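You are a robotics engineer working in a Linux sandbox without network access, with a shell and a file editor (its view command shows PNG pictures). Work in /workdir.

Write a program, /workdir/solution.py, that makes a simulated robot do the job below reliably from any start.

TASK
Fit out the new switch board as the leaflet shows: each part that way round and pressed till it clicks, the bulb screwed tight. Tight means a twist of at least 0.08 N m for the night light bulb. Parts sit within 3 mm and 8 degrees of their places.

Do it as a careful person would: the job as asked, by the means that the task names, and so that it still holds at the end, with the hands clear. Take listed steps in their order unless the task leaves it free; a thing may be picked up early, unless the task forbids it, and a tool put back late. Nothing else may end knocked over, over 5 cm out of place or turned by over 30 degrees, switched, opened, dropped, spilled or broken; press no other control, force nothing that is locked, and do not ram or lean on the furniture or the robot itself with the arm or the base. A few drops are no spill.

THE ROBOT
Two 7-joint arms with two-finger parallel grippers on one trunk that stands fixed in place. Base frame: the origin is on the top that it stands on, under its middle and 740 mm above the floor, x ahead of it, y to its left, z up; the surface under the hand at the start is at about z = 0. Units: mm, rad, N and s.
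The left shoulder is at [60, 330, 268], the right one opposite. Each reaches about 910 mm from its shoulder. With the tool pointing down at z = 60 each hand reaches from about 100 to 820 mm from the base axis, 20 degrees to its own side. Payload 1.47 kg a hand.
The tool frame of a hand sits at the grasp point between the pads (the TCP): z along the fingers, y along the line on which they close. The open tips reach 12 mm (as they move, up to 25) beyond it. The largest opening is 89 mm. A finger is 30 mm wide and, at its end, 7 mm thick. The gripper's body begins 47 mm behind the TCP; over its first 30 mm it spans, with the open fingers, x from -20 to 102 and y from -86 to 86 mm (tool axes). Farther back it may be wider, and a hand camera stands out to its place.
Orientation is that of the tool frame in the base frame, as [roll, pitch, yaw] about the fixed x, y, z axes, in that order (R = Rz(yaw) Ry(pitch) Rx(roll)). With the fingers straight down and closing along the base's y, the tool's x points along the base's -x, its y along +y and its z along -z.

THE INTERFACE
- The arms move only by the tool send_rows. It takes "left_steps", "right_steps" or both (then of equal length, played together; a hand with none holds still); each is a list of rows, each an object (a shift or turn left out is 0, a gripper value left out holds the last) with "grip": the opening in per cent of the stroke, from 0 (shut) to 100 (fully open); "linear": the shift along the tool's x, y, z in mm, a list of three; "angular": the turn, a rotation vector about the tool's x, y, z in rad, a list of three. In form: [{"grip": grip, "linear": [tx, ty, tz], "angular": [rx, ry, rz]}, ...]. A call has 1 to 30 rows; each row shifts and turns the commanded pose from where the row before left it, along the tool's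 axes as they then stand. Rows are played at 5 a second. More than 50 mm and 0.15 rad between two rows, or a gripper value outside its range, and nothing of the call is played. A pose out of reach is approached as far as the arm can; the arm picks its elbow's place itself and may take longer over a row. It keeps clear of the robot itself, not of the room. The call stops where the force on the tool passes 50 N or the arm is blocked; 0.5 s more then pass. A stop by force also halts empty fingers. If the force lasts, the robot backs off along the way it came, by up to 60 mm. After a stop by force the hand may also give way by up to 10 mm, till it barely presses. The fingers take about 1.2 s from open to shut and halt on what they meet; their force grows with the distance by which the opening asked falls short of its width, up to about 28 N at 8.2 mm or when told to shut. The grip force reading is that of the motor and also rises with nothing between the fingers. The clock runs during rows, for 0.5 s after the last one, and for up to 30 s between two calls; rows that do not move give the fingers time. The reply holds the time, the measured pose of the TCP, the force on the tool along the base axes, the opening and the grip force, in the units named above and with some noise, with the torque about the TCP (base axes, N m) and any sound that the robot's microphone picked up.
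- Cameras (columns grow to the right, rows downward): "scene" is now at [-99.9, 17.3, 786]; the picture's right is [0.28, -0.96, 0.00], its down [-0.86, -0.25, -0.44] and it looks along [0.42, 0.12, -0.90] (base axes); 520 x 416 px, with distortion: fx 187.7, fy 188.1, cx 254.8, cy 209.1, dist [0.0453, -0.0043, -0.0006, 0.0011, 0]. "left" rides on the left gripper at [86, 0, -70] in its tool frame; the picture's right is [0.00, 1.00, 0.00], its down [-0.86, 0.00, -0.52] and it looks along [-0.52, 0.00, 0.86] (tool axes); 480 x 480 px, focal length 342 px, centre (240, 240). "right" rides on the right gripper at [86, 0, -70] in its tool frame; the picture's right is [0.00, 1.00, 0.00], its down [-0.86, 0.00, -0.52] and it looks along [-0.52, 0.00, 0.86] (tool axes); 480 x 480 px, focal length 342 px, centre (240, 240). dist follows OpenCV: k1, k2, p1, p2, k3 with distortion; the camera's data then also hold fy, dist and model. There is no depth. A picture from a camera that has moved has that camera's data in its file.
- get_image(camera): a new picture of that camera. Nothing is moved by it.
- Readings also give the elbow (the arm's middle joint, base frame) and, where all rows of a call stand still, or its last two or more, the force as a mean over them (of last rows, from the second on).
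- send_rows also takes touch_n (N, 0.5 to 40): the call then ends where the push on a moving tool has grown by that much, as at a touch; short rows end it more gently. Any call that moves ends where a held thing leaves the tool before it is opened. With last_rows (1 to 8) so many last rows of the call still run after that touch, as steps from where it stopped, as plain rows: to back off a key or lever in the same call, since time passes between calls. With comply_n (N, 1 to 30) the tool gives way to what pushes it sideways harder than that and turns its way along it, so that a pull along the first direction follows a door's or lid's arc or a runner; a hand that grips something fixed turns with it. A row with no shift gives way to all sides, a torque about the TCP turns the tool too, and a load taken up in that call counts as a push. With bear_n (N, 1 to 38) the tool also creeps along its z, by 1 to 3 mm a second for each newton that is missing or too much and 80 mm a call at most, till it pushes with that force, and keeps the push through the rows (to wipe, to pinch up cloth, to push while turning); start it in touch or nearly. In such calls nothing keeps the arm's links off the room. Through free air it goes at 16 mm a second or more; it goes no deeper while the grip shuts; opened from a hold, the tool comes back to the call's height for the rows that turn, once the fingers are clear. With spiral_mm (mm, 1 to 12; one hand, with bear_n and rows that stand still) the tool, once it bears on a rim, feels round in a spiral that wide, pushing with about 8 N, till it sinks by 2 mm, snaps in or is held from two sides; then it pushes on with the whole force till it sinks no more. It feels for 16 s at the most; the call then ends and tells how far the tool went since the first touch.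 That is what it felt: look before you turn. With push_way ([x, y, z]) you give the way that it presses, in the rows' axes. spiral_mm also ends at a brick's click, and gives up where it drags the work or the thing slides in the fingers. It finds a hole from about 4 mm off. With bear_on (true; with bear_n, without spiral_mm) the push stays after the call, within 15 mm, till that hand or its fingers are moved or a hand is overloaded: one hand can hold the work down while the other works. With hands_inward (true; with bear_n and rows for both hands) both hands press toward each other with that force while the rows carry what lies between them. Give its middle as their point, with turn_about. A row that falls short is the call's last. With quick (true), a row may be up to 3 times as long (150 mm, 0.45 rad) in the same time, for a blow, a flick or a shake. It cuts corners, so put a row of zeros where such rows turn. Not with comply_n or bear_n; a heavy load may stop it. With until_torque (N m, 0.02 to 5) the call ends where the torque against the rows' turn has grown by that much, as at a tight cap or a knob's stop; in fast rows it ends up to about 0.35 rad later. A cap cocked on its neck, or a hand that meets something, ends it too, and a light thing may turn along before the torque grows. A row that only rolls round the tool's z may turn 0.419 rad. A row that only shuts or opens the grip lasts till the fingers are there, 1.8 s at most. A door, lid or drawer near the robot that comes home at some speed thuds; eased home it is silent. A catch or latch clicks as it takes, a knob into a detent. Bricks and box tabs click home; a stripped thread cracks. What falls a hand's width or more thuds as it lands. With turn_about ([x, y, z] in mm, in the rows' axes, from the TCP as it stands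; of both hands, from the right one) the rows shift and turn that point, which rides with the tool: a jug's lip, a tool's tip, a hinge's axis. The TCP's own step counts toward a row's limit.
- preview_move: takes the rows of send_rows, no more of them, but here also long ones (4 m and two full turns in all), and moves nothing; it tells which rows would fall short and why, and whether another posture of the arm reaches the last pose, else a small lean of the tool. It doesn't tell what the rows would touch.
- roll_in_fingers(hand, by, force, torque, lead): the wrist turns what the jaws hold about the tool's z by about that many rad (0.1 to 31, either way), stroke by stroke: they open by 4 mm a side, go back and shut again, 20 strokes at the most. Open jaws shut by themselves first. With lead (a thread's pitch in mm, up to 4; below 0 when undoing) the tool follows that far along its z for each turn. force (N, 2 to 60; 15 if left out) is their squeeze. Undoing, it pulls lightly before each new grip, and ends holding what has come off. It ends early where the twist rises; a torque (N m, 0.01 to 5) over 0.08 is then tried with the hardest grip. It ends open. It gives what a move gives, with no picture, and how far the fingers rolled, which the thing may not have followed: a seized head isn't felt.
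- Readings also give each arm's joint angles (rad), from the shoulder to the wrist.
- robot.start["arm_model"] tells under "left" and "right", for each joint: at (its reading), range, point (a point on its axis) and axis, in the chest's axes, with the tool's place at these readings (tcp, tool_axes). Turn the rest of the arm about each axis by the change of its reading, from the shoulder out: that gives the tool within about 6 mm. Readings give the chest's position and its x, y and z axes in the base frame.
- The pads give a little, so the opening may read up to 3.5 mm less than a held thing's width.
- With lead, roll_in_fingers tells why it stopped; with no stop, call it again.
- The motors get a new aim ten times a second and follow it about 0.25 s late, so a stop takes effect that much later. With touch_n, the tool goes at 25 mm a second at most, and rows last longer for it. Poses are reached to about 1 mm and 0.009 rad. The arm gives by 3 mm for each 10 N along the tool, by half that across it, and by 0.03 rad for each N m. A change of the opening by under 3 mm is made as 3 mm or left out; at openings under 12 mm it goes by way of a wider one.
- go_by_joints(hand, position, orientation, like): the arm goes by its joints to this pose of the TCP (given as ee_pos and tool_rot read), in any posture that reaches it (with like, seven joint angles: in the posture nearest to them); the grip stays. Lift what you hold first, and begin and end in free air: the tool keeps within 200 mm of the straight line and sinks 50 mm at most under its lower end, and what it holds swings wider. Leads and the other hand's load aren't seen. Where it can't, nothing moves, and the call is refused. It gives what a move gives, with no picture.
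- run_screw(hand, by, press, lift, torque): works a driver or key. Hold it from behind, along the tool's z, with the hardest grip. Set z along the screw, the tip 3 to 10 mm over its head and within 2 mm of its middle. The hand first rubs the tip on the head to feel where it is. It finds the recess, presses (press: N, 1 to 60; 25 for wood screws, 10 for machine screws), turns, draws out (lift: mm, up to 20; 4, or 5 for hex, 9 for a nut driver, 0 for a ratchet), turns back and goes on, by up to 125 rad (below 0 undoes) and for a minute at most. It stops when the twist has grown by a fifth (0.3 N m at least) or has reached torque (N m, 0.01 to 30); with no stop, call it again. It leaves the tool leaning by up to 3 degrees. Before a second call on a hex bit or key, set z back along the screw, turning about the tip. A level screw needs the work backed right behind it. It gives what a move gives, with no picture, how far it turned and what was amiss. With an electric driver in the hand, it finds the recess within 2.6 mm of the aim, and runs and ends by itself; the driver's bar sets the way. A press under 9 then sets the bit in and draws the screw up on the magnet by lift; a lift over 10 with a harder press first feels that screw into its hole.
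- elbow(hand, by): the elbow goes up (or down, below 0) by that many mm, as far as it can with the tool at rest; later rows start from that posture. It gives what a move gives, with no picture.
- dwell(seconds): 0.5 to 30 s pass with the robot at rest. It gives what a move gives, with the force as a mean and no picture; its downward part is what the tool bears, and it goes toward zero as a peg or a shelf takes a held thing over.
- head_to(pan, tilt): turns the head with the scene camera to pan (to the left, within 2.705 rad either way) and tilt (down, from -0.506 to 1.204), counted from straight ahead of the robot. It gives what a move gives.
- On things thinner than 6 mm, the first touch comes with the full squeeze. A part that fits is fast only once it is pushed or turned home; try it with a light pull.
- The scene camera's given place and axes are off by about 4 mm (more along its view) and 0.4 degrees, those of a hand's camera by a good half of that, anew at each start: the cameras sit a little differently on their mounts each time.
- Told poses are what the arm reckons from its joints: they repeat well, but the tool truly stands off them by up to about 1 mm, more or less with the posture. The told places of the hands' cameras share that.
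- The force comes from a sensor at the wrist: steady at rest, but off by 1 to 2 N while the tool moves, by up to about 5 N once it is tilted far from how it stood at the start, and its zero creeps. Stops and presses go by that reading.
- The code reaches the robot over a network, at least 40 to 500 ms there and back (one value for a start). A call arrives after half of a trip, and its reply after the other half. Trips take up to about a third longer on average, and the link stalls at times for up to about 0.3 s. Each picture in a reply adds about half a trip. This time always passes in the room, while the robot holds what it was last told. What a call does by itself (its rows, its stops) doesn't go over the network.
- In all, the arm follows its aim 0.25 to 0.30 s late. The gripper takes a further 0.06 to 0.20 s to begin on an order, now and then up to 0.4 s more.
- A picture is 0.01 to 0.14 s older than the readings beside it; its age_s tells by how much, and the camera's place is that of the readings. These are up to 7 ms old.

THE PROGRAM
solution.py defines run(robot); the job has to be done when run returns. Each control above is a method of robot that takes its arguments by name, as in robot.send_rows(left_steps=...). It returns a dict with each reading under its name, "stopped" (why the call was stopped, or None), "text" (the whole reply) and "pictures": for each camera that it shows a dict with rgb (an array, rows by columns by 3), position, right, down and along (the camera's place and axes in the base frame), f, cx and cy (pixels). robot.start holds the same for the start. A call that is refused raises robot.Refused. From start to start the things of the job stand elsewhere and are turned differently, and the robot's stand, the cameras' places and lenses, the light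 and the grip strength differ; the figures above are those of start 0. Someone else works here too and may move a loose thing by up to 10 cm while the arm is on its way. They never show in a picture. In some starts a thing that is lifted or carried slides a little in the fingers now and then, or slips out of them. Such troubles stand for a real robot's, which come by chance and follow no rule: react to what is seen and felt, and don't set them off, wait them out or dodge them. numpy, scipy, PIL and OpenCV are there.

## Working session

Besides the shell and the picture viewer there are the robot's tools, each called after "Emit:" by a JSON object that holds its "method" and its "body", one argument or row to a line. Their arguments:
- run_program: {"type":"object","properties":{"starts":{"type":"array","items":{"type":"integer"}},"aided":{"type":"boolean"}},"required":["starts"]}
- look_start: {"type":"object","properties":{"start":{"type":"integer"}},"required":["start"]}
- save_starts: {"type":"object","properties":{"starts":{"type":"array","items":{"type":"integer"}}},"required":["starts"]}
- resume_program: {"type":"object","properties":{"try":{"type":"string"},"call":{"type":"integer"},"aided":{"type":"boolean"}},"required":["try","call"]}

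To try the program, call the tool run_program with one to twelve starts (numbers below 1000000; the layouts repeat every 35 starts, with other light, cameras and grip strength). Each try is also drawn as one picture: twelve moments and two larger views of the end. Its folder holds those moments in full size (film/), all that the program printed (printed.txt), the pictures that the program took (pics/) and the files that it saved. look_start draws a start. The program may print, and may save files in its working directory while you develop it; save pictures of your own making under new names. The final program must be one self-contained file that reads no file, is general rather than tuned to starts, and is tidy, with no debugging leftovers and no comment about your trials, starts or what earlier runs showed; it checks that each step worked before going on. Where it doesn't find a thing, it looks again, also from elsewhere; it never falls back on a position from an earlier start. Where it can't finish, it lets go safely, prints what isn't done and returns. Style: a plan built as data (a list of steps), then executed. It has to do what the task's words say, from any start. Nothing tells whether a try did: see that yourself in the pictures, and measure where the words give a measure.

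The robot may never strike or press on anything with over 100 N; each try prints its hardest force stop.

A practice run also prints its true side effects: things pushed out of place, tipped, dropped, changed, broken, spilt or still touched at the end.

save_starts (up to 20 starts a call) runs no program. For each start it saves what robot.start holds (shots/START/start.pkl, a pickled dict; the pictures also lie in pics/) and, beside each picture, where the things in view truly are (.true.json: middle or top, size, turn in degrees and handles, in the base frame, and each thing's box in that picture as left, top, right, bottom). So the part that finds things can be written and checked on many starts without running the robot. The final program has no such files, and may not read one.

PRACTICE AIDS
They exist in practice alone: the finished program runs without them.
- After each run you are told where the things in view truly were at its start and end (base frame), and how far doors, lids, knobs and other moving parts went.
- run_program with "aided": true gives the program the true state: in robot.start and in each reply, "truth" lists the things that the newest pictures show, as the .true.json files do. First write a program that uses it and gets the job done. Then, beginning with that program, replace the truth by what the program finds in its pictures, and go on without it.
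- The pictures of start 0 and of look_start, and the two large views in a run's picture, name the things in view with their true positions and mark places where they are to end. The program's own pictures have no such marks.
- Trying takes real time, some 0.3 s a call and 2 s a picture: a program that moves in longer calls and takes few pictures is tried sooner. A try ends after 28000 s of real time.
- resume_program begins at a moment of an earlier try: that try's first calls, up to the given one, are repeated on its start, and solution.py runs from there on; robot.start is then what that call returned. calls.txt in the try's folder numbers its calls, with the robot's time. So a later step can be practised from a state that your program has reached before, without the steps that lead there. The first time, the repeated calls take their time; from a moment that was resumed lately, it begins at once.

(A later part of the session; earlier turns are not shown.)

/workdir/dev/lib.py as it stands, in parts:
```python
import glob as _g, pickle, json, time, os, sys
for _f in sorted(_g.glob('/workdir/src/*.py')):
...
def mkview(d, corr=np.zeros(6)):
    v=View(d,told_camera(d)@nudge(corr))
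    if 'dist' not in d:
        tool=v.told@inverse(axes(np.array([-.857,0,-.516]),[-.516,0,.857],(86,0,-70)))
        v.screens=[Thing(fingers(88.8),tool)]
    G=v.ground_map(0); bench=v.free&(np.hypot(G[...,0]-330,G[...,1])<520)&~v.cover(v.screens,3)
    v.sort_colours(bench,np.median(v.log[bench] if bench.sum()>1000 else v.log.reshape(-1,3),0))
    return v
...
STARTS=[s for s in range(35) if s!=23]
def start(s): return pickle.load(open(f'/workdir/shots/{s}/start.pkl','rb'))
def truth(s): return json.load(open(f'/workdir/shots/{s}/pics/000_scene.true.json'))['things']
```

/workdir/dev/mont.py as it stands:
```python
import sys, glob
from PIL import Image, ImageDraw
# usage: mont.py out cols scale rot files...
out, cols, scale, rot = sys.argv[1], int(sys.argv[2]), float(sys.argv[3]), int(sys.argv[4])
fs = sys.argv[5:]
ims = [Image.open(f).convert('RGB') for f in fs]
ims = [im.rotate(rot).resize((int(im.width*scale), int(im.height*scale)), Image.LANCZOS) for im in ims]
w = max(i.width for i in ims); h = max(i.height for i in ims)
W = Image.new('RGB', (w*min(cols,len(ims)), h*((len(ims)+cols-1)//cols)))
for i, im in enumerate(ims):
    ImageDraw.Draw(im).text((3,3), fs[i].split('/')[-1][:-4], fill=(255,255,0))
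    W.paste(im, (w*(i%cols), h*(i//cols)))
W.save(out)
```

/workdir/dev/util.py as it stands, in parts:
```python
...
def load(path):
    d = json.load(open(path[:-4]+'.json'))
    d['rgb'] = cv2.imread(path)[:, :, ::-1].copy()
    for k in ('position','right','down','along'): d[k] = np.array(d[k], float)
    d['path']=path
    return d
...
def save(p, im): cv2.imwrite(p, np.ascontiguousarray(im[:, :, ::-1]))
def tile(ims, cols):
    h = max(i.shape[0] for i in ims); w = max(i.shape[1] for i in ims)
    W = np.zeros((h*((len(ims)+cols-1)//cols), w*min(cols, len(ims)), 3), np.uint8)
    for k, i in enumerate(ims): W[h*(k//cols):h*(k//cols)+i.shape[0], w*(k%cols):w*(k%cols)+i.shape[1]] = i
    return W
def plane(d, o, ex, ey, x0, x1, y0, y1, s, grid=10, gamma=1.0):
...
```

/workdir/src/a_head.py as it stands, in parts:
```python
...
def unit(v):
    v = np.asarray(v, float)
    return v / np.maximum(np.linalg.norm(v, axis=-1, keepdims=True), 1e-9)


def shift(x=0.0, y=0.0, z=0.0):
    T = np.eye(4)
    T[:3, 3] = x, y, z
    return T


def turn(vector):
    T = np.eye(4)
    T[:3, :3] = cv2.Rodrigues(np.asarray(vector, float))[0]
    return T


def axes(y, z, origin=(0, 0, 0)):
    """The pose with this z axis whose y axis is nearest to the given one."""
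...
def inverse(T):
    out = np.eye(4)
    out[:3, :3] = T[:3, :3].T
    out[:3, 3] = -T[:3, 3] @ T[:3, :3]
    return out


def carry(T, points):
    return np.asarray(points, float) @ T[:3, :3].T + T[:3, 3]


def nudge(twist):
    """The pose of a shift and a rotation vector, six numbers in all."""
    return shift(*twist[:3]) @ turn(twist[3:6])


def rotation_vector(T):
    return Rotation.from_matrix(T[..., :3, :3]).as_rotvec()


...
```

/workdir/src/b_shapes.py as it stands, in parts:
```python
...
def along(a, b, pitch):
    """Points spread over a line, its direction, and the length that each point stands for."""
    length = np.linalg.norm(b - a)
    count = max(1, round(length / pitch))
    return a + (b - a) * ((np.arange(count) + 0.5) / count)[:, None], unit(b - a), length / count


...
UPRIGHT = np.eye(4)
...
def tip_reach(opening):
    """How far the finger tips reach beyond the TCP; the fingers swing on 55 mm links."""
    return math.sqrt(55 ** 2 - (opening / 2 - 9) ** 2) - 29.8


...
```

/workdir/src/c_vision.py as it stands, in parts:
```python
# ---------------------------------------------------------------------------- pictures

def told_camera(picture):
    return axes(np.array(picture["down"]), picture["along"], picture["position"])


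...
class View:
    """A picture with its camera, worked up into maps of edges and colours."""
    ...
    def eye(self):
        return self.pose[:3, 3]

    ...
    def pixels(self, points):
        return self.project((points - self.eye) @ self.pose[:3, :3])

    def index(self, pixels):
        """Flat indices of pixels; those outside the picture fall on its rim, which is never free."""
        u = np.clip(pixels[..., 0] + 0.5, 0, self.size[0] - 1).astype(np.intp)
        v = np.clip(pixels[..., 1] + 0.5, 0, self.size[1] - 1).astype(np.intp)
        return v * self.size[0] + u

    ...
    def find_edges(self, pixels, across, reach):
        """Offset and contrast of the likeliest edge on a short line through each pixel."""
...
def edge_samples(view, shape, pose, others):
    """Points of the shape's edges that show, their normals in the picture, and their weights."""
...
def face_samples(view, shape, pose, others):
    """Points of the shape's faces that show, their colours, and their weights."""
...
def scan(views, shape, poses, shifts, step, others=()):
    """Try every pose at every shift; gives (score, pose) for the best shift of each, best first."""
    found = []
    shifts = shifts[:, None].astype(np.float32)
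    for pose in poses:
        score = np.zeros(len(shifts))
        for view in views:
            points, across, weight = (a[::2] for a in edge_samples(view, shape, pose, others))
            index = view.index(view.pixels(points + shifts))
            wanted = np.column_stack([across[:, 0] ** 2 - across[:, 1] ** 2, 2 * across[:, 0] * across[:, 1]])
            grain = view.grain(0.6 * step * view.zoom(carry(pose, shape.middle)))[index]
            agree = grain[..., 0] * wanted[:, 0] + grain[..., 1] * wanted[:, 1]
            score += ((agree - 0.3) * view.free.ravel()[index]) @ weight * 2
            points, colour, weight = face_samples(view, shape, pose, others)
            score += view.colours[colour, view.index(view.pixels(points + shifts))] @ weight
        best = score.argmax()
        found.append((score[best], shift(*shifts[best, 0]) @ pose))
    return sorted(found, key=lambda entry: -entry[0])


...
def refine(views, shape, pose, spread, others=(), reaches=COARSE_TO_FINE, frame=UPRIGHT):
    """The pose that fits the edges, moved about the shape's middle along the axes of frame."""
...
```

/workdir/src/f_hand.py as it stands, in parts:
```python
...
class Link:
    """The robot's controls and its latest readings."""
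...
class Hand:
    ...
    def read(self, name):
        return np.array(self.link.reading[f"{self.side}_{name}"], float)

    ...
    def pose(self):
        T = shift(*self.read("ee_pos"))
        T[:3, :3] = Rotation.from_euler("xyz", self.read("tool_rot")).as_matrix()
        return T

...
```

```bash
cd /workdir && cat dev/util.py dev/exp5.py dev/t7.py && ls runs runs/004*/pics runs/010*/pics | head -120 && head -30 truth.txt
```

```text
import json, glob, numpy as np, cv2
def load(path):
    d = json.load(open(path[:-4]+'.json'))
    d['rgb'] = cv2.imread(path)[:, :, ::-1].copy()
    for k in ('position','right','down','along'): d[k] = np.array(d[k], float)
    d['path']=path
    return d
def proj(d, P):
    Q = (np.asarray(P, float)-d['position'])@np.array([d['right'], d['down'], d['along']]).T
    x, y = Q[...,0]/Q[...,2], Q[...,1]/Q[...,2]
    if 'dist' in d:
        k1,k2,p1,p2,k3 = d['dist']; r2 = x*x+y*y; s = 1+k1*r2+k2*r2*r2+k3*r2**3
        x, y = x*s+2*p1*x*y+p2*(r2+2*x*x), y*s+p1*(r2+2*y*y)+2*p2*x*y
        x = np.where((r2>5)|(Q[...,2]<0), 1e3, x)
    return np.stack([d['f']*x+d['cx'], d.get('fy', d['f'])*y+d['cy']], -1)
def rect(d, c, yaw, w, h, s, z, grid=10):
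    u = (np.arange(int(w*s))+.5)/s-w/2; v = h/2-(np.arange(int(h*s))+.5)/s
    U, V = np.meshgrid(u, v); ca, sa = np.cos(yaw), np.sin(yaw)
    P = np.stack([c[0]+ca*U-sa*V, c[1]+sa*U+ca*V, np.full_like(U, z)], -1)
    q = (proj(d, P)-0.5).astype(np.float32)
    im = cv2.remap(d['rgb'], q[...,0], q[...,1], cv2.INTER_CUBIC)
    if grid:
        o = im.copy()
        for x in range(-int(w/2/grid)*grid, int(w/2)+1, grid):
            cv2.line(o, (int((x+w/2)*s), 0), (int((x+w/2)*s), im.shape[0]), (0,255,255) if x%(5*grid) else (255,0,0), 1)
        for y in range(-int(h/2/grid)*grid, int(h/2)+1, grid):
            cv2.line(o, (0, int((h/2-y)*s)), (im.shape[1], int((h/2-y)*s)), (0,255,255) if y%(5*grid) else (255,0,0), 1)
        im = cv2.addWeighted(o, .3, im, .7, 0)
    return im
def save(p, im): cv2.imwrite(p, np.ascontiguousarray(im[:, :, ::-1]))
def tile(ims, cols):
    h = max(i.shape[0] for i in ims); w = max(i.shape[1] for i in ims)
    W = np.zeros((h*((len(ims)+cols-1)//cols), w*min(cols, len(ims)), 3), np.uint8)
    for k, i in enumerate(ims): W[h*(k//cols):h*(k//cols)+i.shape[0], w*(k%cols):w*(k%cols)+i.shape[1]] = i
    return W
def plane(d, o, ex, ey, x0, x1, y0, y1, s, grid=10, gamma=1.0):
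    u = x0+(np.arange(int((x1-x0)*s))+.5)/s; v = y1-(np.arange(int((y1-y0)*s))+.5)/s
    U, V = np.meshgrid(u, v)
    P = np.array(o, float)+U[...,None]*np.array(ex, float)+V[...,None]*np.array(ey, float)
    q = (proj(d, P)-0.5).astype(np.float32)
    im = cv2.remap(d['rgb'], q[...,0], q[...,1], cv2.INTER_CUBIC)
    im = (255*(im/255.)**gamma).astype(np.uint8)
    o_ = im.copy()
    for x in range(int(np.ceil(x0/grid))*grid, int(x1)+1, grid):
        cv2.line(o_, (int((x-x0)*s), 0), (int((x-x0)*s), im.shape[0]), (0,255,255) if x%(5*grid) else (255,0,0), 1)
    for y in range(int(np.ceil(y0/grid))*grid, int(y1)+1, grid):
        cv2.line(o_, (0, int((y1-y)*s)), (im.shape[1], int((y1-y)*s)), (0,255,255) if y%(5*grid) else (255,0,0), 1)
    im = cv2.addWeighted(o_, .3, im, .7, 0)
    for x in range(int(np.ceil(x0/grid/5))*grid*5, int(x1)+1, grid*5): cv2.putText(im, str(x), (int((x-x0)*s), 12), 0, .45, (255,255,0), 1)
    for y in range(int(np.ceil(y0/grid/5))*grid*5, int(y1)+1, grid*5): cv2.putText(im, str(y), (0, int((y1-y)*s)), 0, .45, (255,255,0), 1)
    return im
def run(robot):
    link=Link(robot); room=world([])
    L,R=Hand(link,room,'left'),Hand(link,room,'right'); L.other,R.other=R,L
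    h=L; B=room.board.pose
    def show(tag,seat=None):
        print('   ',tag,carry(inverse(B),h.pose[:3,3]),'F',h.read('force'),'T',h.read('wrist_torque').tolist(),'w',h.opening,h.read('grasp_force'),h.posture[6],extra(link.reading))
    def true(kind):
        for t in robot.get_image(camera='left')['truth']:
            if kind.name in t['name']: print('    TRUE',carry(inverse(B),t['centre']),t['yaw'],t['tilt'],t['foot_top_z'])
    for k in range(5):
        h.act('roll_in_fingers',hand='left',by=6.3,force=15,torque=0.12,lead=2.5); show('roll'); true(BULB)
        if 'twist' in link.reading['text'] and k>0 and link.reading['stopped']: break
    print(link.reading['text'])
    h.aim=h.pose; h.set_opening(0); h.act('dwell',seconds=1); show('held')
    for k in range(5):
        h.send([{'angular':[0,0,.02]}]*2+[{}]*3,until_torque=.15); show('twist')
        if link.reading['stopped']: break
    true(BULB)
    h.set_opening(40); h.aim=h.pose; h.glide(shift(z=60)@h.aim)
    T=lambda a,z:axes(B[:3,0]*a,-Z,carry(B,(-33,BACK_ROW,56+tip_reach(0)+z)))
    c,q,a=min(((*h.reach([T(a,50),T(a,0)],0),a) for a in (1,-1)),key=lambda e:e[0])
    h.travel(q); h.set_opening(0); h.glide(T(a,10),touch_n=5); true(FUSE)
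    for n in (8,15,22,28,33,38):
        h.bear(n); show(f'bear{n}')
        if link.reading.get('heard'): break
    h.glide(T(a,60)); true(FUSE)
    T=lambda a,z:axes(B[:3,1]*a,-Z,carry(B,(-85,FRONT_ROW-7,42.5+tip_reach(0)+z)))
    c,q,a=min(((*h.reach([T(a,50),T(a,0)],0),a) for a in (1,-1)),key=lambda e:e[0])
    h.travel(q); h.glide(T(a,5),touch_n=5); true(SWITCH)
    for n in (8,25):
        h.bear(n); show(f'bear{n}')
    h.bear(25,comply_n=3); show('comply')
    h.glide(T(a,60)); true(SWITCH)
from lib import *
exec(open('exp1.py').read())
class Rb: pass
rb=Rb(); rb.start=start(0); link=Link(rb); room=world(truth(0))
L,R=Hand(link,room,'left'),Hand(link,room,'right'); L.other,R.other=R,L
def setq(h,q):
    T=h.arm.tool(q); rb.start[h.side+'_joint angles']=q; rb.start[h.side+'_ee_pos']=T[:3,3]; rb.start[h.side+'_tool_rot']=Rotation.from_matrix(T[:3,:3]).as_euler('xyz')
t=time.time(); q=np.array([-2.3,-.7,0,2.3,0,1.54,0]); print(R.route(q),time.time()-t,R.clearance(q[None]),R.arm.tool(q)[:3,3]); setq(R,q)
for kind,at,near in SEATS:
    thing=min((t for t in room.things if t.kind is kind),key=lambda t:np.linalg.norm(t.middle[:2]-near)); seat=room.board.pose@shift(*at)
    t=time.time(); n=len(grips_of(kind).poses); t1=time.time(); b=plan(room,[L],thing,seat)
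    if len(b)<2: print(kind.name,'none'); continue
    T0=thing.pose@b[2]; print(kind.name,n,round(t1-t,2),round(time.time()-t1,2),np.array(b[-1]),np.degrees(np.arccos(-T0[2,2])).round(),T0[2,0].round(2),b[4],b[5],b[6],b[7],b[2][:3,3])
    t=time.time(); n0=len(L.route(b[6])); setq(L,b[6]); r=L.route(b[7]); setq(L,b[7]); print('    ',n0,L.arm.tool(np.array(r))[:,2,3],round(time.time()-t,2))
    thing.pose=seat
runs:
002_start1
004_start0
005_start0
006_start24
007_start0
008_start0
009_start0
010_start0
011_start0

runs/004_start0/pics:
000_left.json
000_left.png
000_right.json
000_right.png
000_scene.json
000_scene.png
005_left.json
005_left.png
008_left.json
008_left.png
010_left.json
010_left.png
012_left.json
012_left.png
014_left.json
014_left.png
017_left.json
017_left.png
019_left.json
019_left.png
021_left.json
021_left.png
023_left.json
023_left.png
026_left.json
026_left.png
028_left.json
028_left.png
030_left.json
030_left.png
032_left.json
032_left.png
033_scene.json
033_scene.png

runs/010_start0/pics:
000_left.json
000_left.png
000_right.json
000_right.png
000_scene.json
000_scene.png
006_left.json
006_left.png
010_left.json
010_left.png
012_left.json
012_left.png
015_left.json
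015_left.png
017_left.json
017_left.png
020_left.json
020_left.png
022_left.json
022_left.png
023_left.json
023_left.png
028_left.json
028_left.png
032_left.json
032_left.png
035_left.json
035_left.png
039_left.json
039_left.png
042_left.json
042_left.png
045_left.json
045_left.png
047_left.json
047_left.png
049_left.json
049_left.png
054_left.json
054_left.png
057_left.json
057_left.png
058_left.json
058_left.png
062_left.json
062_left.png
069_left.json
069_left.png
072_left.json
072_left.png
076_left.json
076_left.png
080_left.json
080_left.png
082_left.json
082_left.png
085_left.json
085_left.png
087_left.json
087_left.png
093_left.json
093_left.png
095_left.json
095_left.png
096_left.json
096_left.png
101_left.json
101_left.png
106_left.json
106_left.png
109_left.json
109_left.png
== 0 [334.5, 509.9, 359.7] [389.2, 43.6, 285.2] [0.279, 1.117] [0.1, 0.1, 268.0]
   small circuit breaker  [405, 500, 17] [34, 56, 47] 24 90 
   fuse carrier           [796, 228, 10] [20, 48, 34] 7 90 
   fuse carrier           [603, 409, 10] [20, 48, 34] 157 90 
   switch module          [433, 589, 12] [24, 40, 34] 84 90 
   switch module          [775, 397, 12] [24, 40, 34] 176 90 
   socket module          [316, 396, 15] [46, 40, 30] 49 0 
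   fan speed module       [205, 65, 21] [46, 40, 41] -40 0 
   face frame             [59, -123, 8] [226, 56, 15] -142 0 
   fan speed knob         [274, 20, 9] [26, 26, 17] 156 0 
   night light bulb       [574, 459, 12] [24, 24, 56] 66 92 
   switch board leaflet   [519, -115, 133] [420, 193, 265] -130 0 
   parts block            [686, 225, 12] [170, 80, 24] -160 0 
== 1 [386.7, 520.4, 331.9] [463.0, 5.3, 340.4] [0.124, 1.028] [-0.2, -0.1, 267.9]
   small circuit breaker  [712, 334, 17] [34, 56, 47] -154 90 
   fuse carrier           [493, 363, 10] [20, 48, 34] -162 90 
   fuse carrier           [608, 348, 10] [20, 48, 34] -41 90 
   switch module          [416, 466, 12] [24, 40, 34] -155 90 
   switch module          [363, 385, 12] [24, 40, 34] 120 90 
   socket module          [400, 18, 15] [46, 40, 30] -176 0 
   fan speed module       [176, 204, 21] [46, 40, 41] -85 0 
   face frame             [246, -147, 8] [226, 56, 15] 165 0 
   fan speed knob         [134, 113, 9] [26, 26, 17] -105 0 
   night light bulb       [556, 316, 12] [24, 24, 56] -124 92 
   switch board leaflet   [638, 1, 133] [420, 193, 265] -143 0 
   parts block            [592, 418, 12] [170, 80, 24] -134 0 
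== 2 [413.7, 462.2, 284.2] [491.5, 27.0, 290.2] [0.15, 1.087] [-0.0, -0.0, 268.0]
   small circuit breaker  [518, 144, 17] [34, 56, 47] -107 90 
   fuse carrier           [479, 470, 10] [20, 48, 34] -61 90 
   fuse carrier           [654, 261, 10] [20, 48, 34] 58 90 
```

View /workdir/start0/pics/000_scene.png

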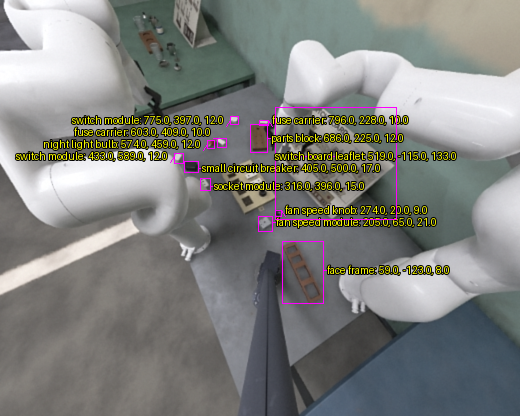

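View /workdir/v/a.png

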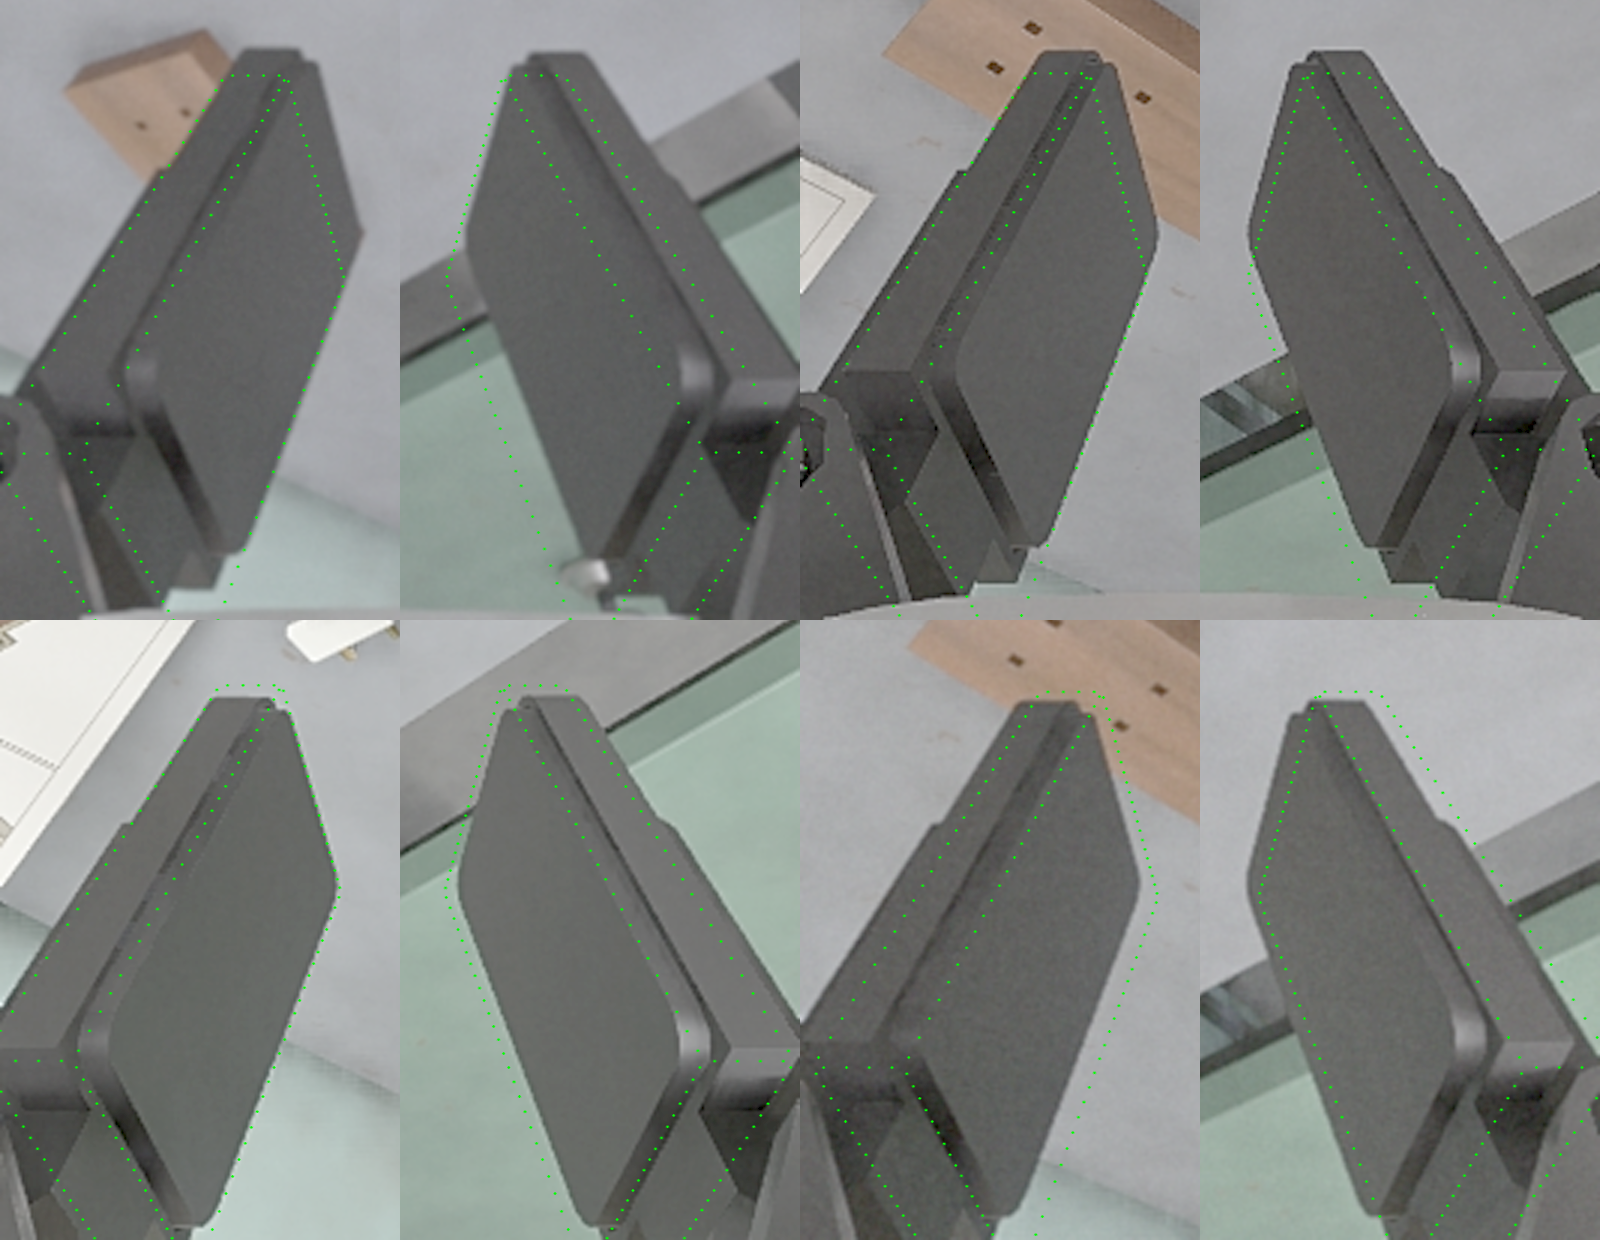

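```bash
cd /workdir && python3 - <<'E'
import re
s=open('src/c_vision.py').read()
s=s.replace("""            points, colour, weight = face_samples(view, shape, pose, others)
            score += view.colours[colour, view.index(view.pixels(points + shifts))] @ weight
""","""            if view.colours is not None:
                points, colour, weight = face_samples(view, shape, pose, others)
                score += view.colours[colour, view.index(view.pixels(points + shifts))] @ weight
""")
open('src/c_vision.py','w').write(s)
E
cat > dev/t11.py <<'E'
from lib import *
class Rb: pass
class Outline:
    def __init__(self, lines):
        parts=[along(np.array(a,float),np.array(b,float),1.0) for a,b in lines]
        self.edge=np.vstack([p for p,_,_ in parts]); self.way=np.vstack([np.tile(w,(len(p),1)) for p,w,_ in parts])
        self.id=np.concatenate([[k]*len(p) for k,(p,_,_) in enumerate(parts)])
        self.middle=self.edge.mean(0)
    def edges_seen(self,eye): return np.arange(len(self.edge)),np.ones(len(self.edge))
# x, y beyond inner face, z from tip
LINES=np.array([[(15,2.2,0),(15,5.8,0)],[(15,6.5,-1.5),(15,6.5,-14)],[(11,0,-.5),(-11,0,-.5)],[(-14.5,0,-4),(-14.5,0,-30)],[(8.5,12,-12),(8.5,12,-30)]],float)
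FREE=[2,1,2,0,1]
def outline(op,L=LINES):
    return Outline([(l+(0,op/2,tip_reach(op)))*(1,s,1) for s in (-1,1) for l in L])
data=[]
for s in STARTS:
    rb=Rb(); rb.start=start(s); link=Link(rb)
    for side in ('left','right'):
        h=Hand(link,None,side); p=rb.start['pictures'][side]; v=View(p,told_camera(p)); data.append((s,side,v,h.opening,inverse(h.pose)@v.told))
CAM=axes(np.mean([d[4][:3,1] for d in data],0),np.mean([d[4][:3,2] for d in data],0),np.mean([d[4][:3,3] for d in data],0)); print(CAM.round(4).tolist(), np.std([d[3] for d in data]))
ball=np.array([p for p in itertools.product(np.arange(-9,9.1,1),repeat=3) if np.linalg.norm(p)<9.5])
init={}
for it in range(6):
    res=[];tw=[]
    for s,side,v,op,c in data:
        op=88.75
        v.pose=CAM; o=outline(op)
        if (s,side) not in init: init[s,side]=scan([v],o,[UPRIGHT],ball,1)[0][1]
        p=refine([v],o,init[s,side],(3,3,3,.004,.004,.004))
        P,a,w=edge_samples(v,o,p,[]); off,con=v.find_edges(v.pixels(P),a,2.)
        r=[]
        for k in range(10):
            m=(o.id==k)&(con>.08); d=np.eye(3)[FREE[k%5]]*(1,-1 if k<5 else 1,1)
            sl=np.sum((v.pixels(P+d)-v.pixels(P))*a,1)
            r.append(np.median(off[m]/sl[m]) if m.any() else np.nan)
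        res.append(r); tw.append([*(carry(p,o.middle)-o.middle),*1000*rotation_vector(p)])
    res=np.array(res); tw=np.array(tw)
    print('res',np.nanmedian(res,0),'\n sd',np.nanstd(res,0),'\n twist',tw.mean(0),tw.std(0),abs(tw).max(0))
    m=np.nanmedian(res,0); m=(m[:5]+m[5:])/2
    for k in range(5): LINES[k,:,FREE[k]]+=m[k]
    t=tw.mean(0); mid=o.middle-(0,0,tip_reach(op)); T=shift(*mid)@nudge([t[0],0,t[2],0,t[4]/1000,0])@shift(*-mid)
    LINES[:]=carry(T,LINES)
print(LINES.reshape(5,6))
s,side,v,op,c=data[0]; p=refine([v],outline(88.75),init[s,side],(3,3,3,.004,.004,.004)); M=inverse(CAM)@inverse(p)@CAM; print(M[:3,3],1000*rotation_vector(M))
for f in sorted(_g.glob('/workdir/runs/004_start0/pics/*left.png')):
    d=load(f); v=View(d,CAM); o=outline(88.75); p=refine([v],o,scan([v],o,[UPRIGHT],ball,1)[0][1],(3,3,3,.004,.004,.004)); M=inverse(CAM)@inverse(p)@CAM; print(M[:3,3],1000*rotation_vector(M),carry(p,o.middle)-o.middle)
E
cd dev && python3 t11.py
```

```text
[[-0.0001, -0.8559, -0.5172, 85.7007], [1.0, -0.0002, 0.0002, 0.0359], [-0.0003, -0.5172, 0.8559, -69.7559], [0.0, 0.0, 0.0, 1.0]] 0.04411764705882103
res [ 0.06 -0.08 -0.   -1.09  0.07 -0.32 -0.06  0.   -0.89  0.09] 
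 sd [0.57 0.31 0.03 0.67 0.12 0.38 0.29 0.03 0.65 0.13] 
 twist [ 1.78  0.31 -0.53 -0.17 -3.24  0.04] [2.06 1.52 2.42 4.33 1.88 3.61] [ 6.06  3.84  5.92 10.17  6.93  9.12]
res [ 0.26  0.    0.01 -0.72  0.09 -0.23  0.    0.01 -0.75  0.09] 
 sd [0.45 0.03 0.02 0.16 0.04 0.29 0.03 0.02 0.17 0.04] 
 twist [ 0.25  0.3  -0.   -0.16 -2.17 -0.05] [1.95 1.5  2.42 1.82 0.95 1.63] [5.57 4.01 6.44 4.   3.93 4.44]
res [ 0.28  0.    0.    0.    0.01 -0.21  0.01  0.   -0.01  0.  ] 
 sd [0.35 0.02 0.02 0.06 0.04 0.3  0.02 0.01 0.07 0.04] 
 twist [ 0.    0.3  -0.01 -0.16  0.29 -0.12] [1.95 1.5  2.42 1.97 1.25 1.77] [5.8  4.04 6.44 4.45 3.59 5.22]
res [ 0.26 -0.    0.    0.01  0.   -0.23  0.    0.   -0.   -0.  ] 
 sd [0.49 0.02 0.01 0.06 0.04 0.3  0.02 0.01 0.06 0.04] 
 twist [-0.    0.3  -0.   -0.16  0.13 -0.12] [1.95 1.5  2.42 1.97 1.24 1.77] [5.8  4.04 6.44 4.45 3.41 5.18]
res [ 0.35  0.    0.    0.01  0.01 -0.18  0.    0.   -0.   -0.  ] 
 sd [0.49 0.02 0.02 0.06 0.04 0.3  0.02 0.02 0.07 0.04] 
 twist [-0.    0.3  -0.   -0.16  0.1  -0.12] [1.95 1.5  2.42 1.98 1.27 1.78] [5.8  4.04 6.44 4.43 3.37 5.22]
res [ 0.32 -0.    0.    0.01  0.01 -0.15  0.    0.   -0.   -0.  ] 
 sd [0.5  0.02 0.02 0.06 0.04 0.34 0.02 0.01 0.06 0.04] 
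 twist [-0.    0.3  -0.   -0.16  0.11 -0.13] [1.96 1.5  2.42 1.98 1.27 1.78] [5.8  4.04 6.44 4.44 3.34 5.19]
[[ 16.97   2.2   -0.37  16.97   5.8   -0.37]
 [ 16.98   6.44  -1.98  17.04   6.44 -14.48]
 [ 12.97   0.    -0.98  -9.03   0.    -1.08]
 [-14.23   0.    -4.62 -14.11   0.   -30.62]
 [ 10.53  12.18 -12.51  10.61  12.18 -30.51]]
[-1.51  2.46 -2.67] [-1.17 -1.41 -4.61]Traceback (most recent call last):
  File "/workdir/dev/t11.py", line 45, in <module>
    for f in sorted(_g.glob('/workdir/runs/004_start0/pics/*left.png')):
                    ^^
NameError: name '_g' is not defined
```

```bash
cd /workdir/dev && sed -i 's/^import glob as _g, pickle/import glob, glob as _g, pickle/' lib.py && sed -i 's/_g.glob/glob.glob/; s/LINES=np.array(.*/LINES=np.array([[(15.5,2.2,0),(15.5,5.6,0)],[(17,6.44,-2),(17,6.44,-14)],[(11,0,-1),(-10,0,-1)],[(-14.2,0,-4),(-14.2,0,-30)],[(10.5,12.2,-13),(10.5,12.2,-30)]],float)/' t11.py && cat >> t11.py <<'E'
ims=[]
for s,side,v,op,c in data[0:16:4]:
    o=outline(88.75); p=refine([v],o,init[s,side],(3,3,3,.004,.004,.004))
    im=cv2.resize(v.rgb,None,fx=3,fy=3,interpolation=cv2.INTER_CUBIC); im=(255*(im/255.)**.5).astype(np.uint8)
    for u in (v.pixels(carry(p,o.edge))+.5)*3-.5: cv2.circle(im,tuple((u*16).astype(int)),12,(0,255,0),-1,cv2.LINE_AA,4)
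    ims.append(np.hstack([im[820:,:400],im[820:,-400:]]))
save('../v/a.png',tile(ims[:2],2))
E
python3 t11.py | tail -24
```

```text
 twist [-0.    0.3   0.   -0.19 -0.34 -0.19] [1.96 1.5  2.42 1.99 1.29 1.9 ] [5.82 4.05 6.43 4.61 3.21 5.53]
res [-0.    0.    0.    0.01  0.    0.01  0.01 -0.   -0.   -0.  ] 
 sd [0.07 0.02 0.02 0.06 0.05 0.07 0.02 0.02 0.06 0.04] 
 twist [-0.    0.3  -0.   -0.19 -0.25 -0.19] [1.96 1.5  2.42 1.99 1.3  1.9 ] [5.82 4.05 6.43 4.63 3.14 5.52]
[[ 15.45   2.2   -1.17  15.45   5.6   -1.17]
 [ 16.95   6.46  -1.98  17.     6.46 -13.98]
 [ 10.95   0.    -0.99 -10.05   0.    -1.08]
 [-14.22   0.    -4.1  -14.12   0.   -30.1 ]
 [ 10.5   12.21 -13.    10.56  12.21 -30.  ]]
[-1.5   2.44 -2.69] [-1.46 -1.47 -4.57]
[-1.5   2.45 -2.69] [-1.36 -1.48 -4.58] [0.8  1.51 3.68]
[-1.43  2.41 -2.68] [-1.62 -1.79 -4.15] [0.8  1.48 3.67]
[-1.42  2.45 -2.69] [-1.18 -1.77 -4.04] [0.79 1.47 3.66]
[-1.46  2.51 -2.69] [-0.74 -1.52 -4.19] [0.8  1.48 3.66]
[-1.5   2.49 -2.7 ] [-0.9  -1.42 -4.29] [0.8  1.51 3.67]
[-1.51  2.41 -2.66] [-1.64 -1.5  -4.61] [0.8  1.52 3.66]
[-1.53  2.43 -2.67] [-1.47 -1.41 -4.63] [0.8  1.52 3.66]
[-1.5   2.44 -2.68] [-1.33 -1.53 -4.57] [0.8  1.51 3.66]
[-1.5   2.51 -2.71] [-0.6  -1.32 -4.36] [0.79 1.49 3.66]
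[-1.45  2.44 -2.7 ] [-1.35 -1.7  -4.29] [0.79 1.49 3.68]
[-1.46  2.41 -2.69] [-1.56 -1.64 -4.15] [0.78 1.5  3.68]
[-1.47  2.45 -2.69] [-1.37 -1.56 -4.23] [0.81 1.5  3.68]
[-1.54  2.54 -2.78] [-0.57 -1.37 -4.79] [0.77 1.53 3.73]
[-1.43  2.5  -2.72] [-0.76 -1.79 -4.03] [0.79 1.49 3.68]
```

View /workdir/v/a.png

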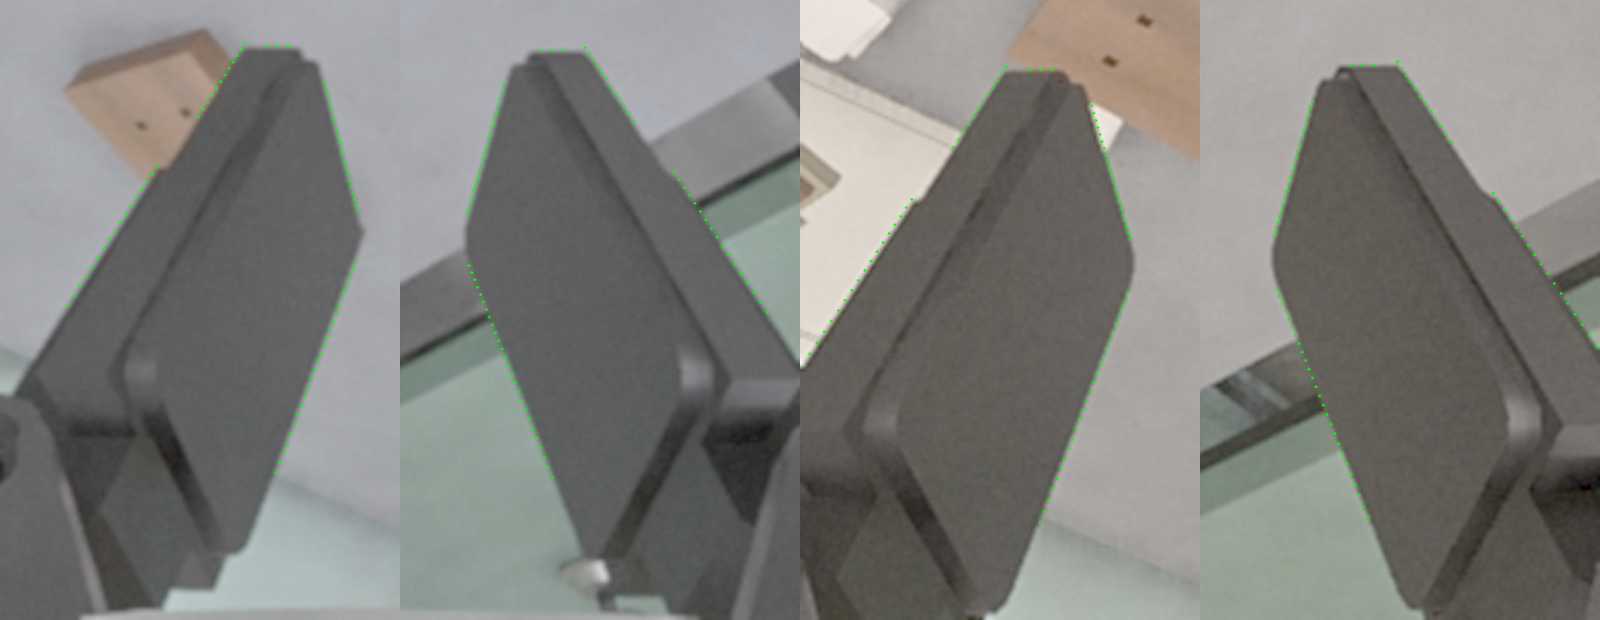

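```bash
cd /workdir && python3 dev/mont.py v/a.png 4 0.8 0 runs/004_start0/pics/0{05,08,10,12,14,17,19,21,23,26,28,30}_left.png
```

```text
(no output)
```

View /workdir/v/a.png

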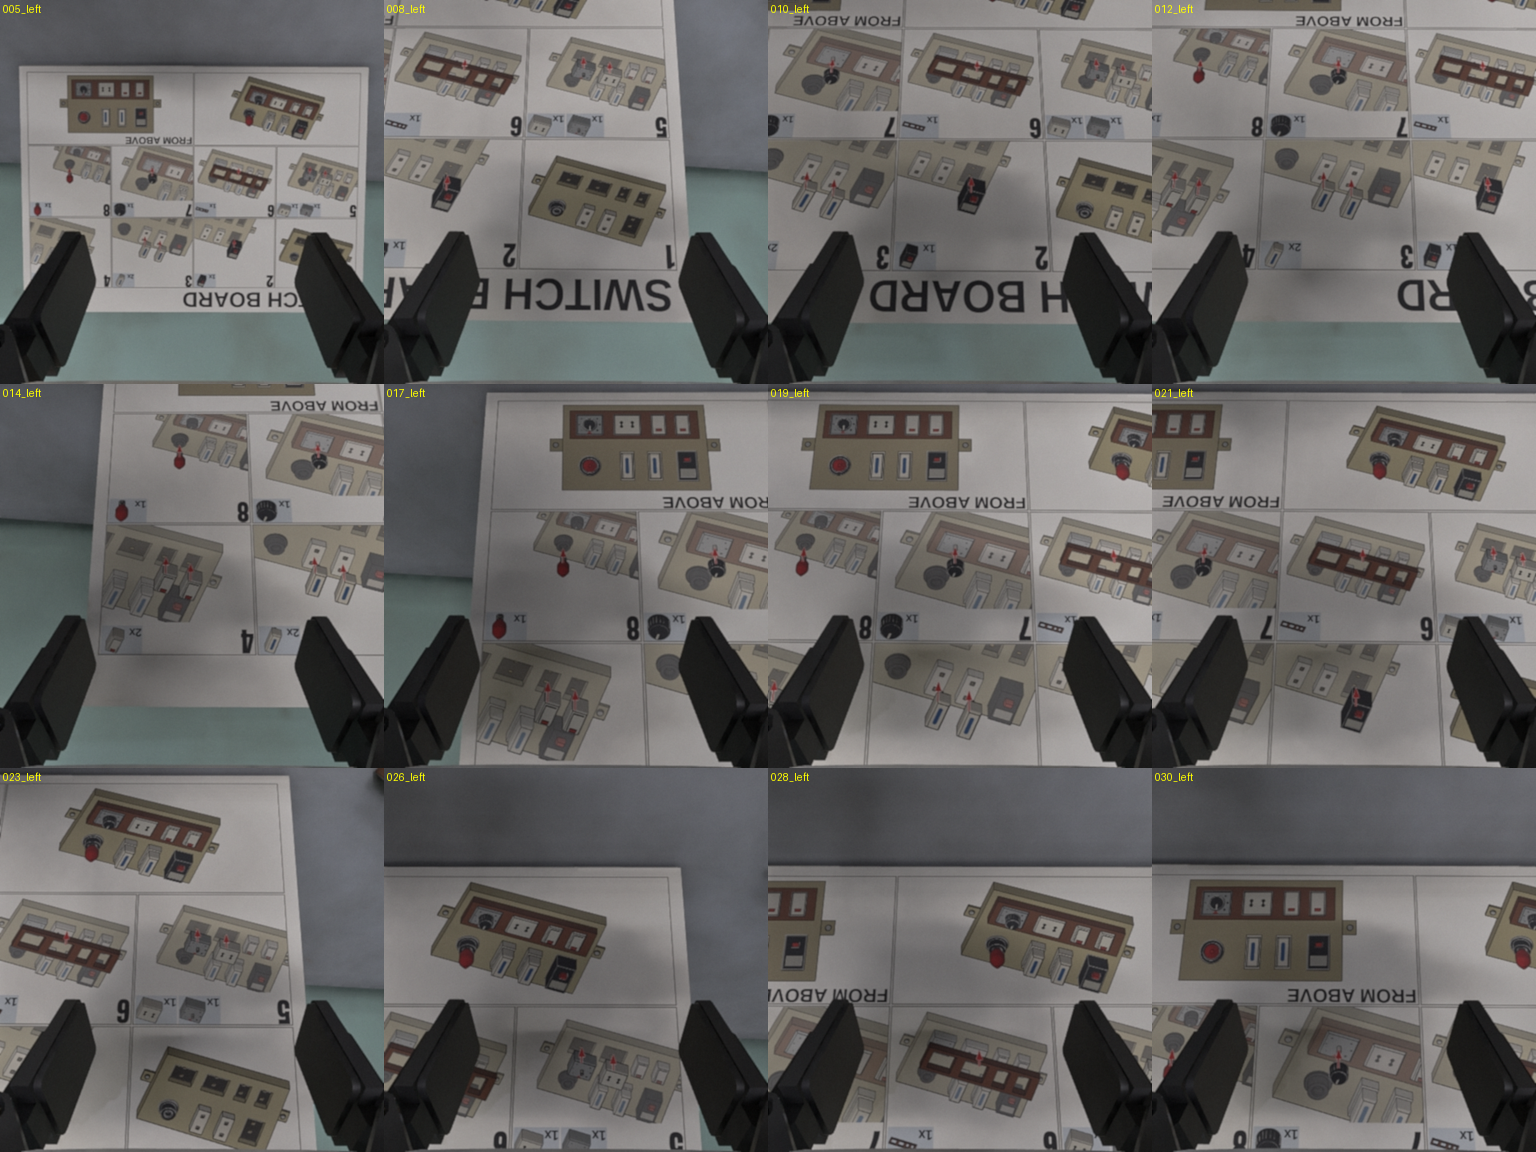

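```bash
cd /workdir/dev && cat > t12.py <<'E'
from lib import *
from scipy.optimize import least_squares
M=[-1.5,2.45,-2.69,-.0013,-.0015,-.0044]
d=load('../runs/004_start0/pics/005_left.png'); v=mkview(d,M)
t=[t for t in truth(0) if 'leaflet' in t['name']][0]; print(t)
P=shift(*t['centre'][:2])@turn(Z*np.radians(t['yaw']))
px=np.array([[369,68],[19,66],[24,311]])/.8
def pts(x): return np.array([[-210,x[0],x[1]],[210,x[0],x[1]],[210,x[2],x[3]]])
f=lambda x:np.r_[(v.pixels(carry(P@nudge([x[4],0,0,0,0,x[5]]),pts(x)))-px).ravel(),(x[3]-264)]
r=least_squares(f,[-96,0,40,265,0,0]); print(r.x,r.fun)
x=r.x; P=P@nudge([x[4],0,0,0,0,x[5]])
up=np.array([0,x[2]-x[0],x[3]-x[1]]); print(np.linalg.norm(up),np.degrees(np.arctan2(up[2],up[1])))
d['position']=v.eye; d['right'],d['down'],d['along']=v.pose[:3,:3].T
ims=[plane(d,carry(P,(0,x[0],x[1])),P[:3,0],P[:3,:3]@unit(up),-230,230,-20,320,2,grid=10,gamma=.6)]
for s in (3,9,24,10,13):
    d=start(s)['pictures']['scene' if s in(9,24,10) else 'right']; ims.append(cv2.resize(d['rgb'],None,fx=1.4,fy=1.4))
save('../v/a.png',tile(ims[:4],2))
E
python3 t12.py; grep leaflet ../truth.txt | awk '{print $7,$8,$9}' | sort | uniq -c
```

```text
{'name': 'switch board leaflet', 'centre': [519.0, -115.0, 133.0], 'size': [420.0, 193.0, 265.0], 'yaw': -130.0, 'tilt': 0, 'foot_top_z': [0.0, 265.0], 'box': [275, 107, 396, 219]}
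[-98.44   4.7   52.2  263.17  -1.86  -0.  ] [ 0.05 -0.01  0.05  0.01 -0.11  0.73 -0.83]
299.1562961238046 59.764930538104636
     23 [420, 193, 265]
```

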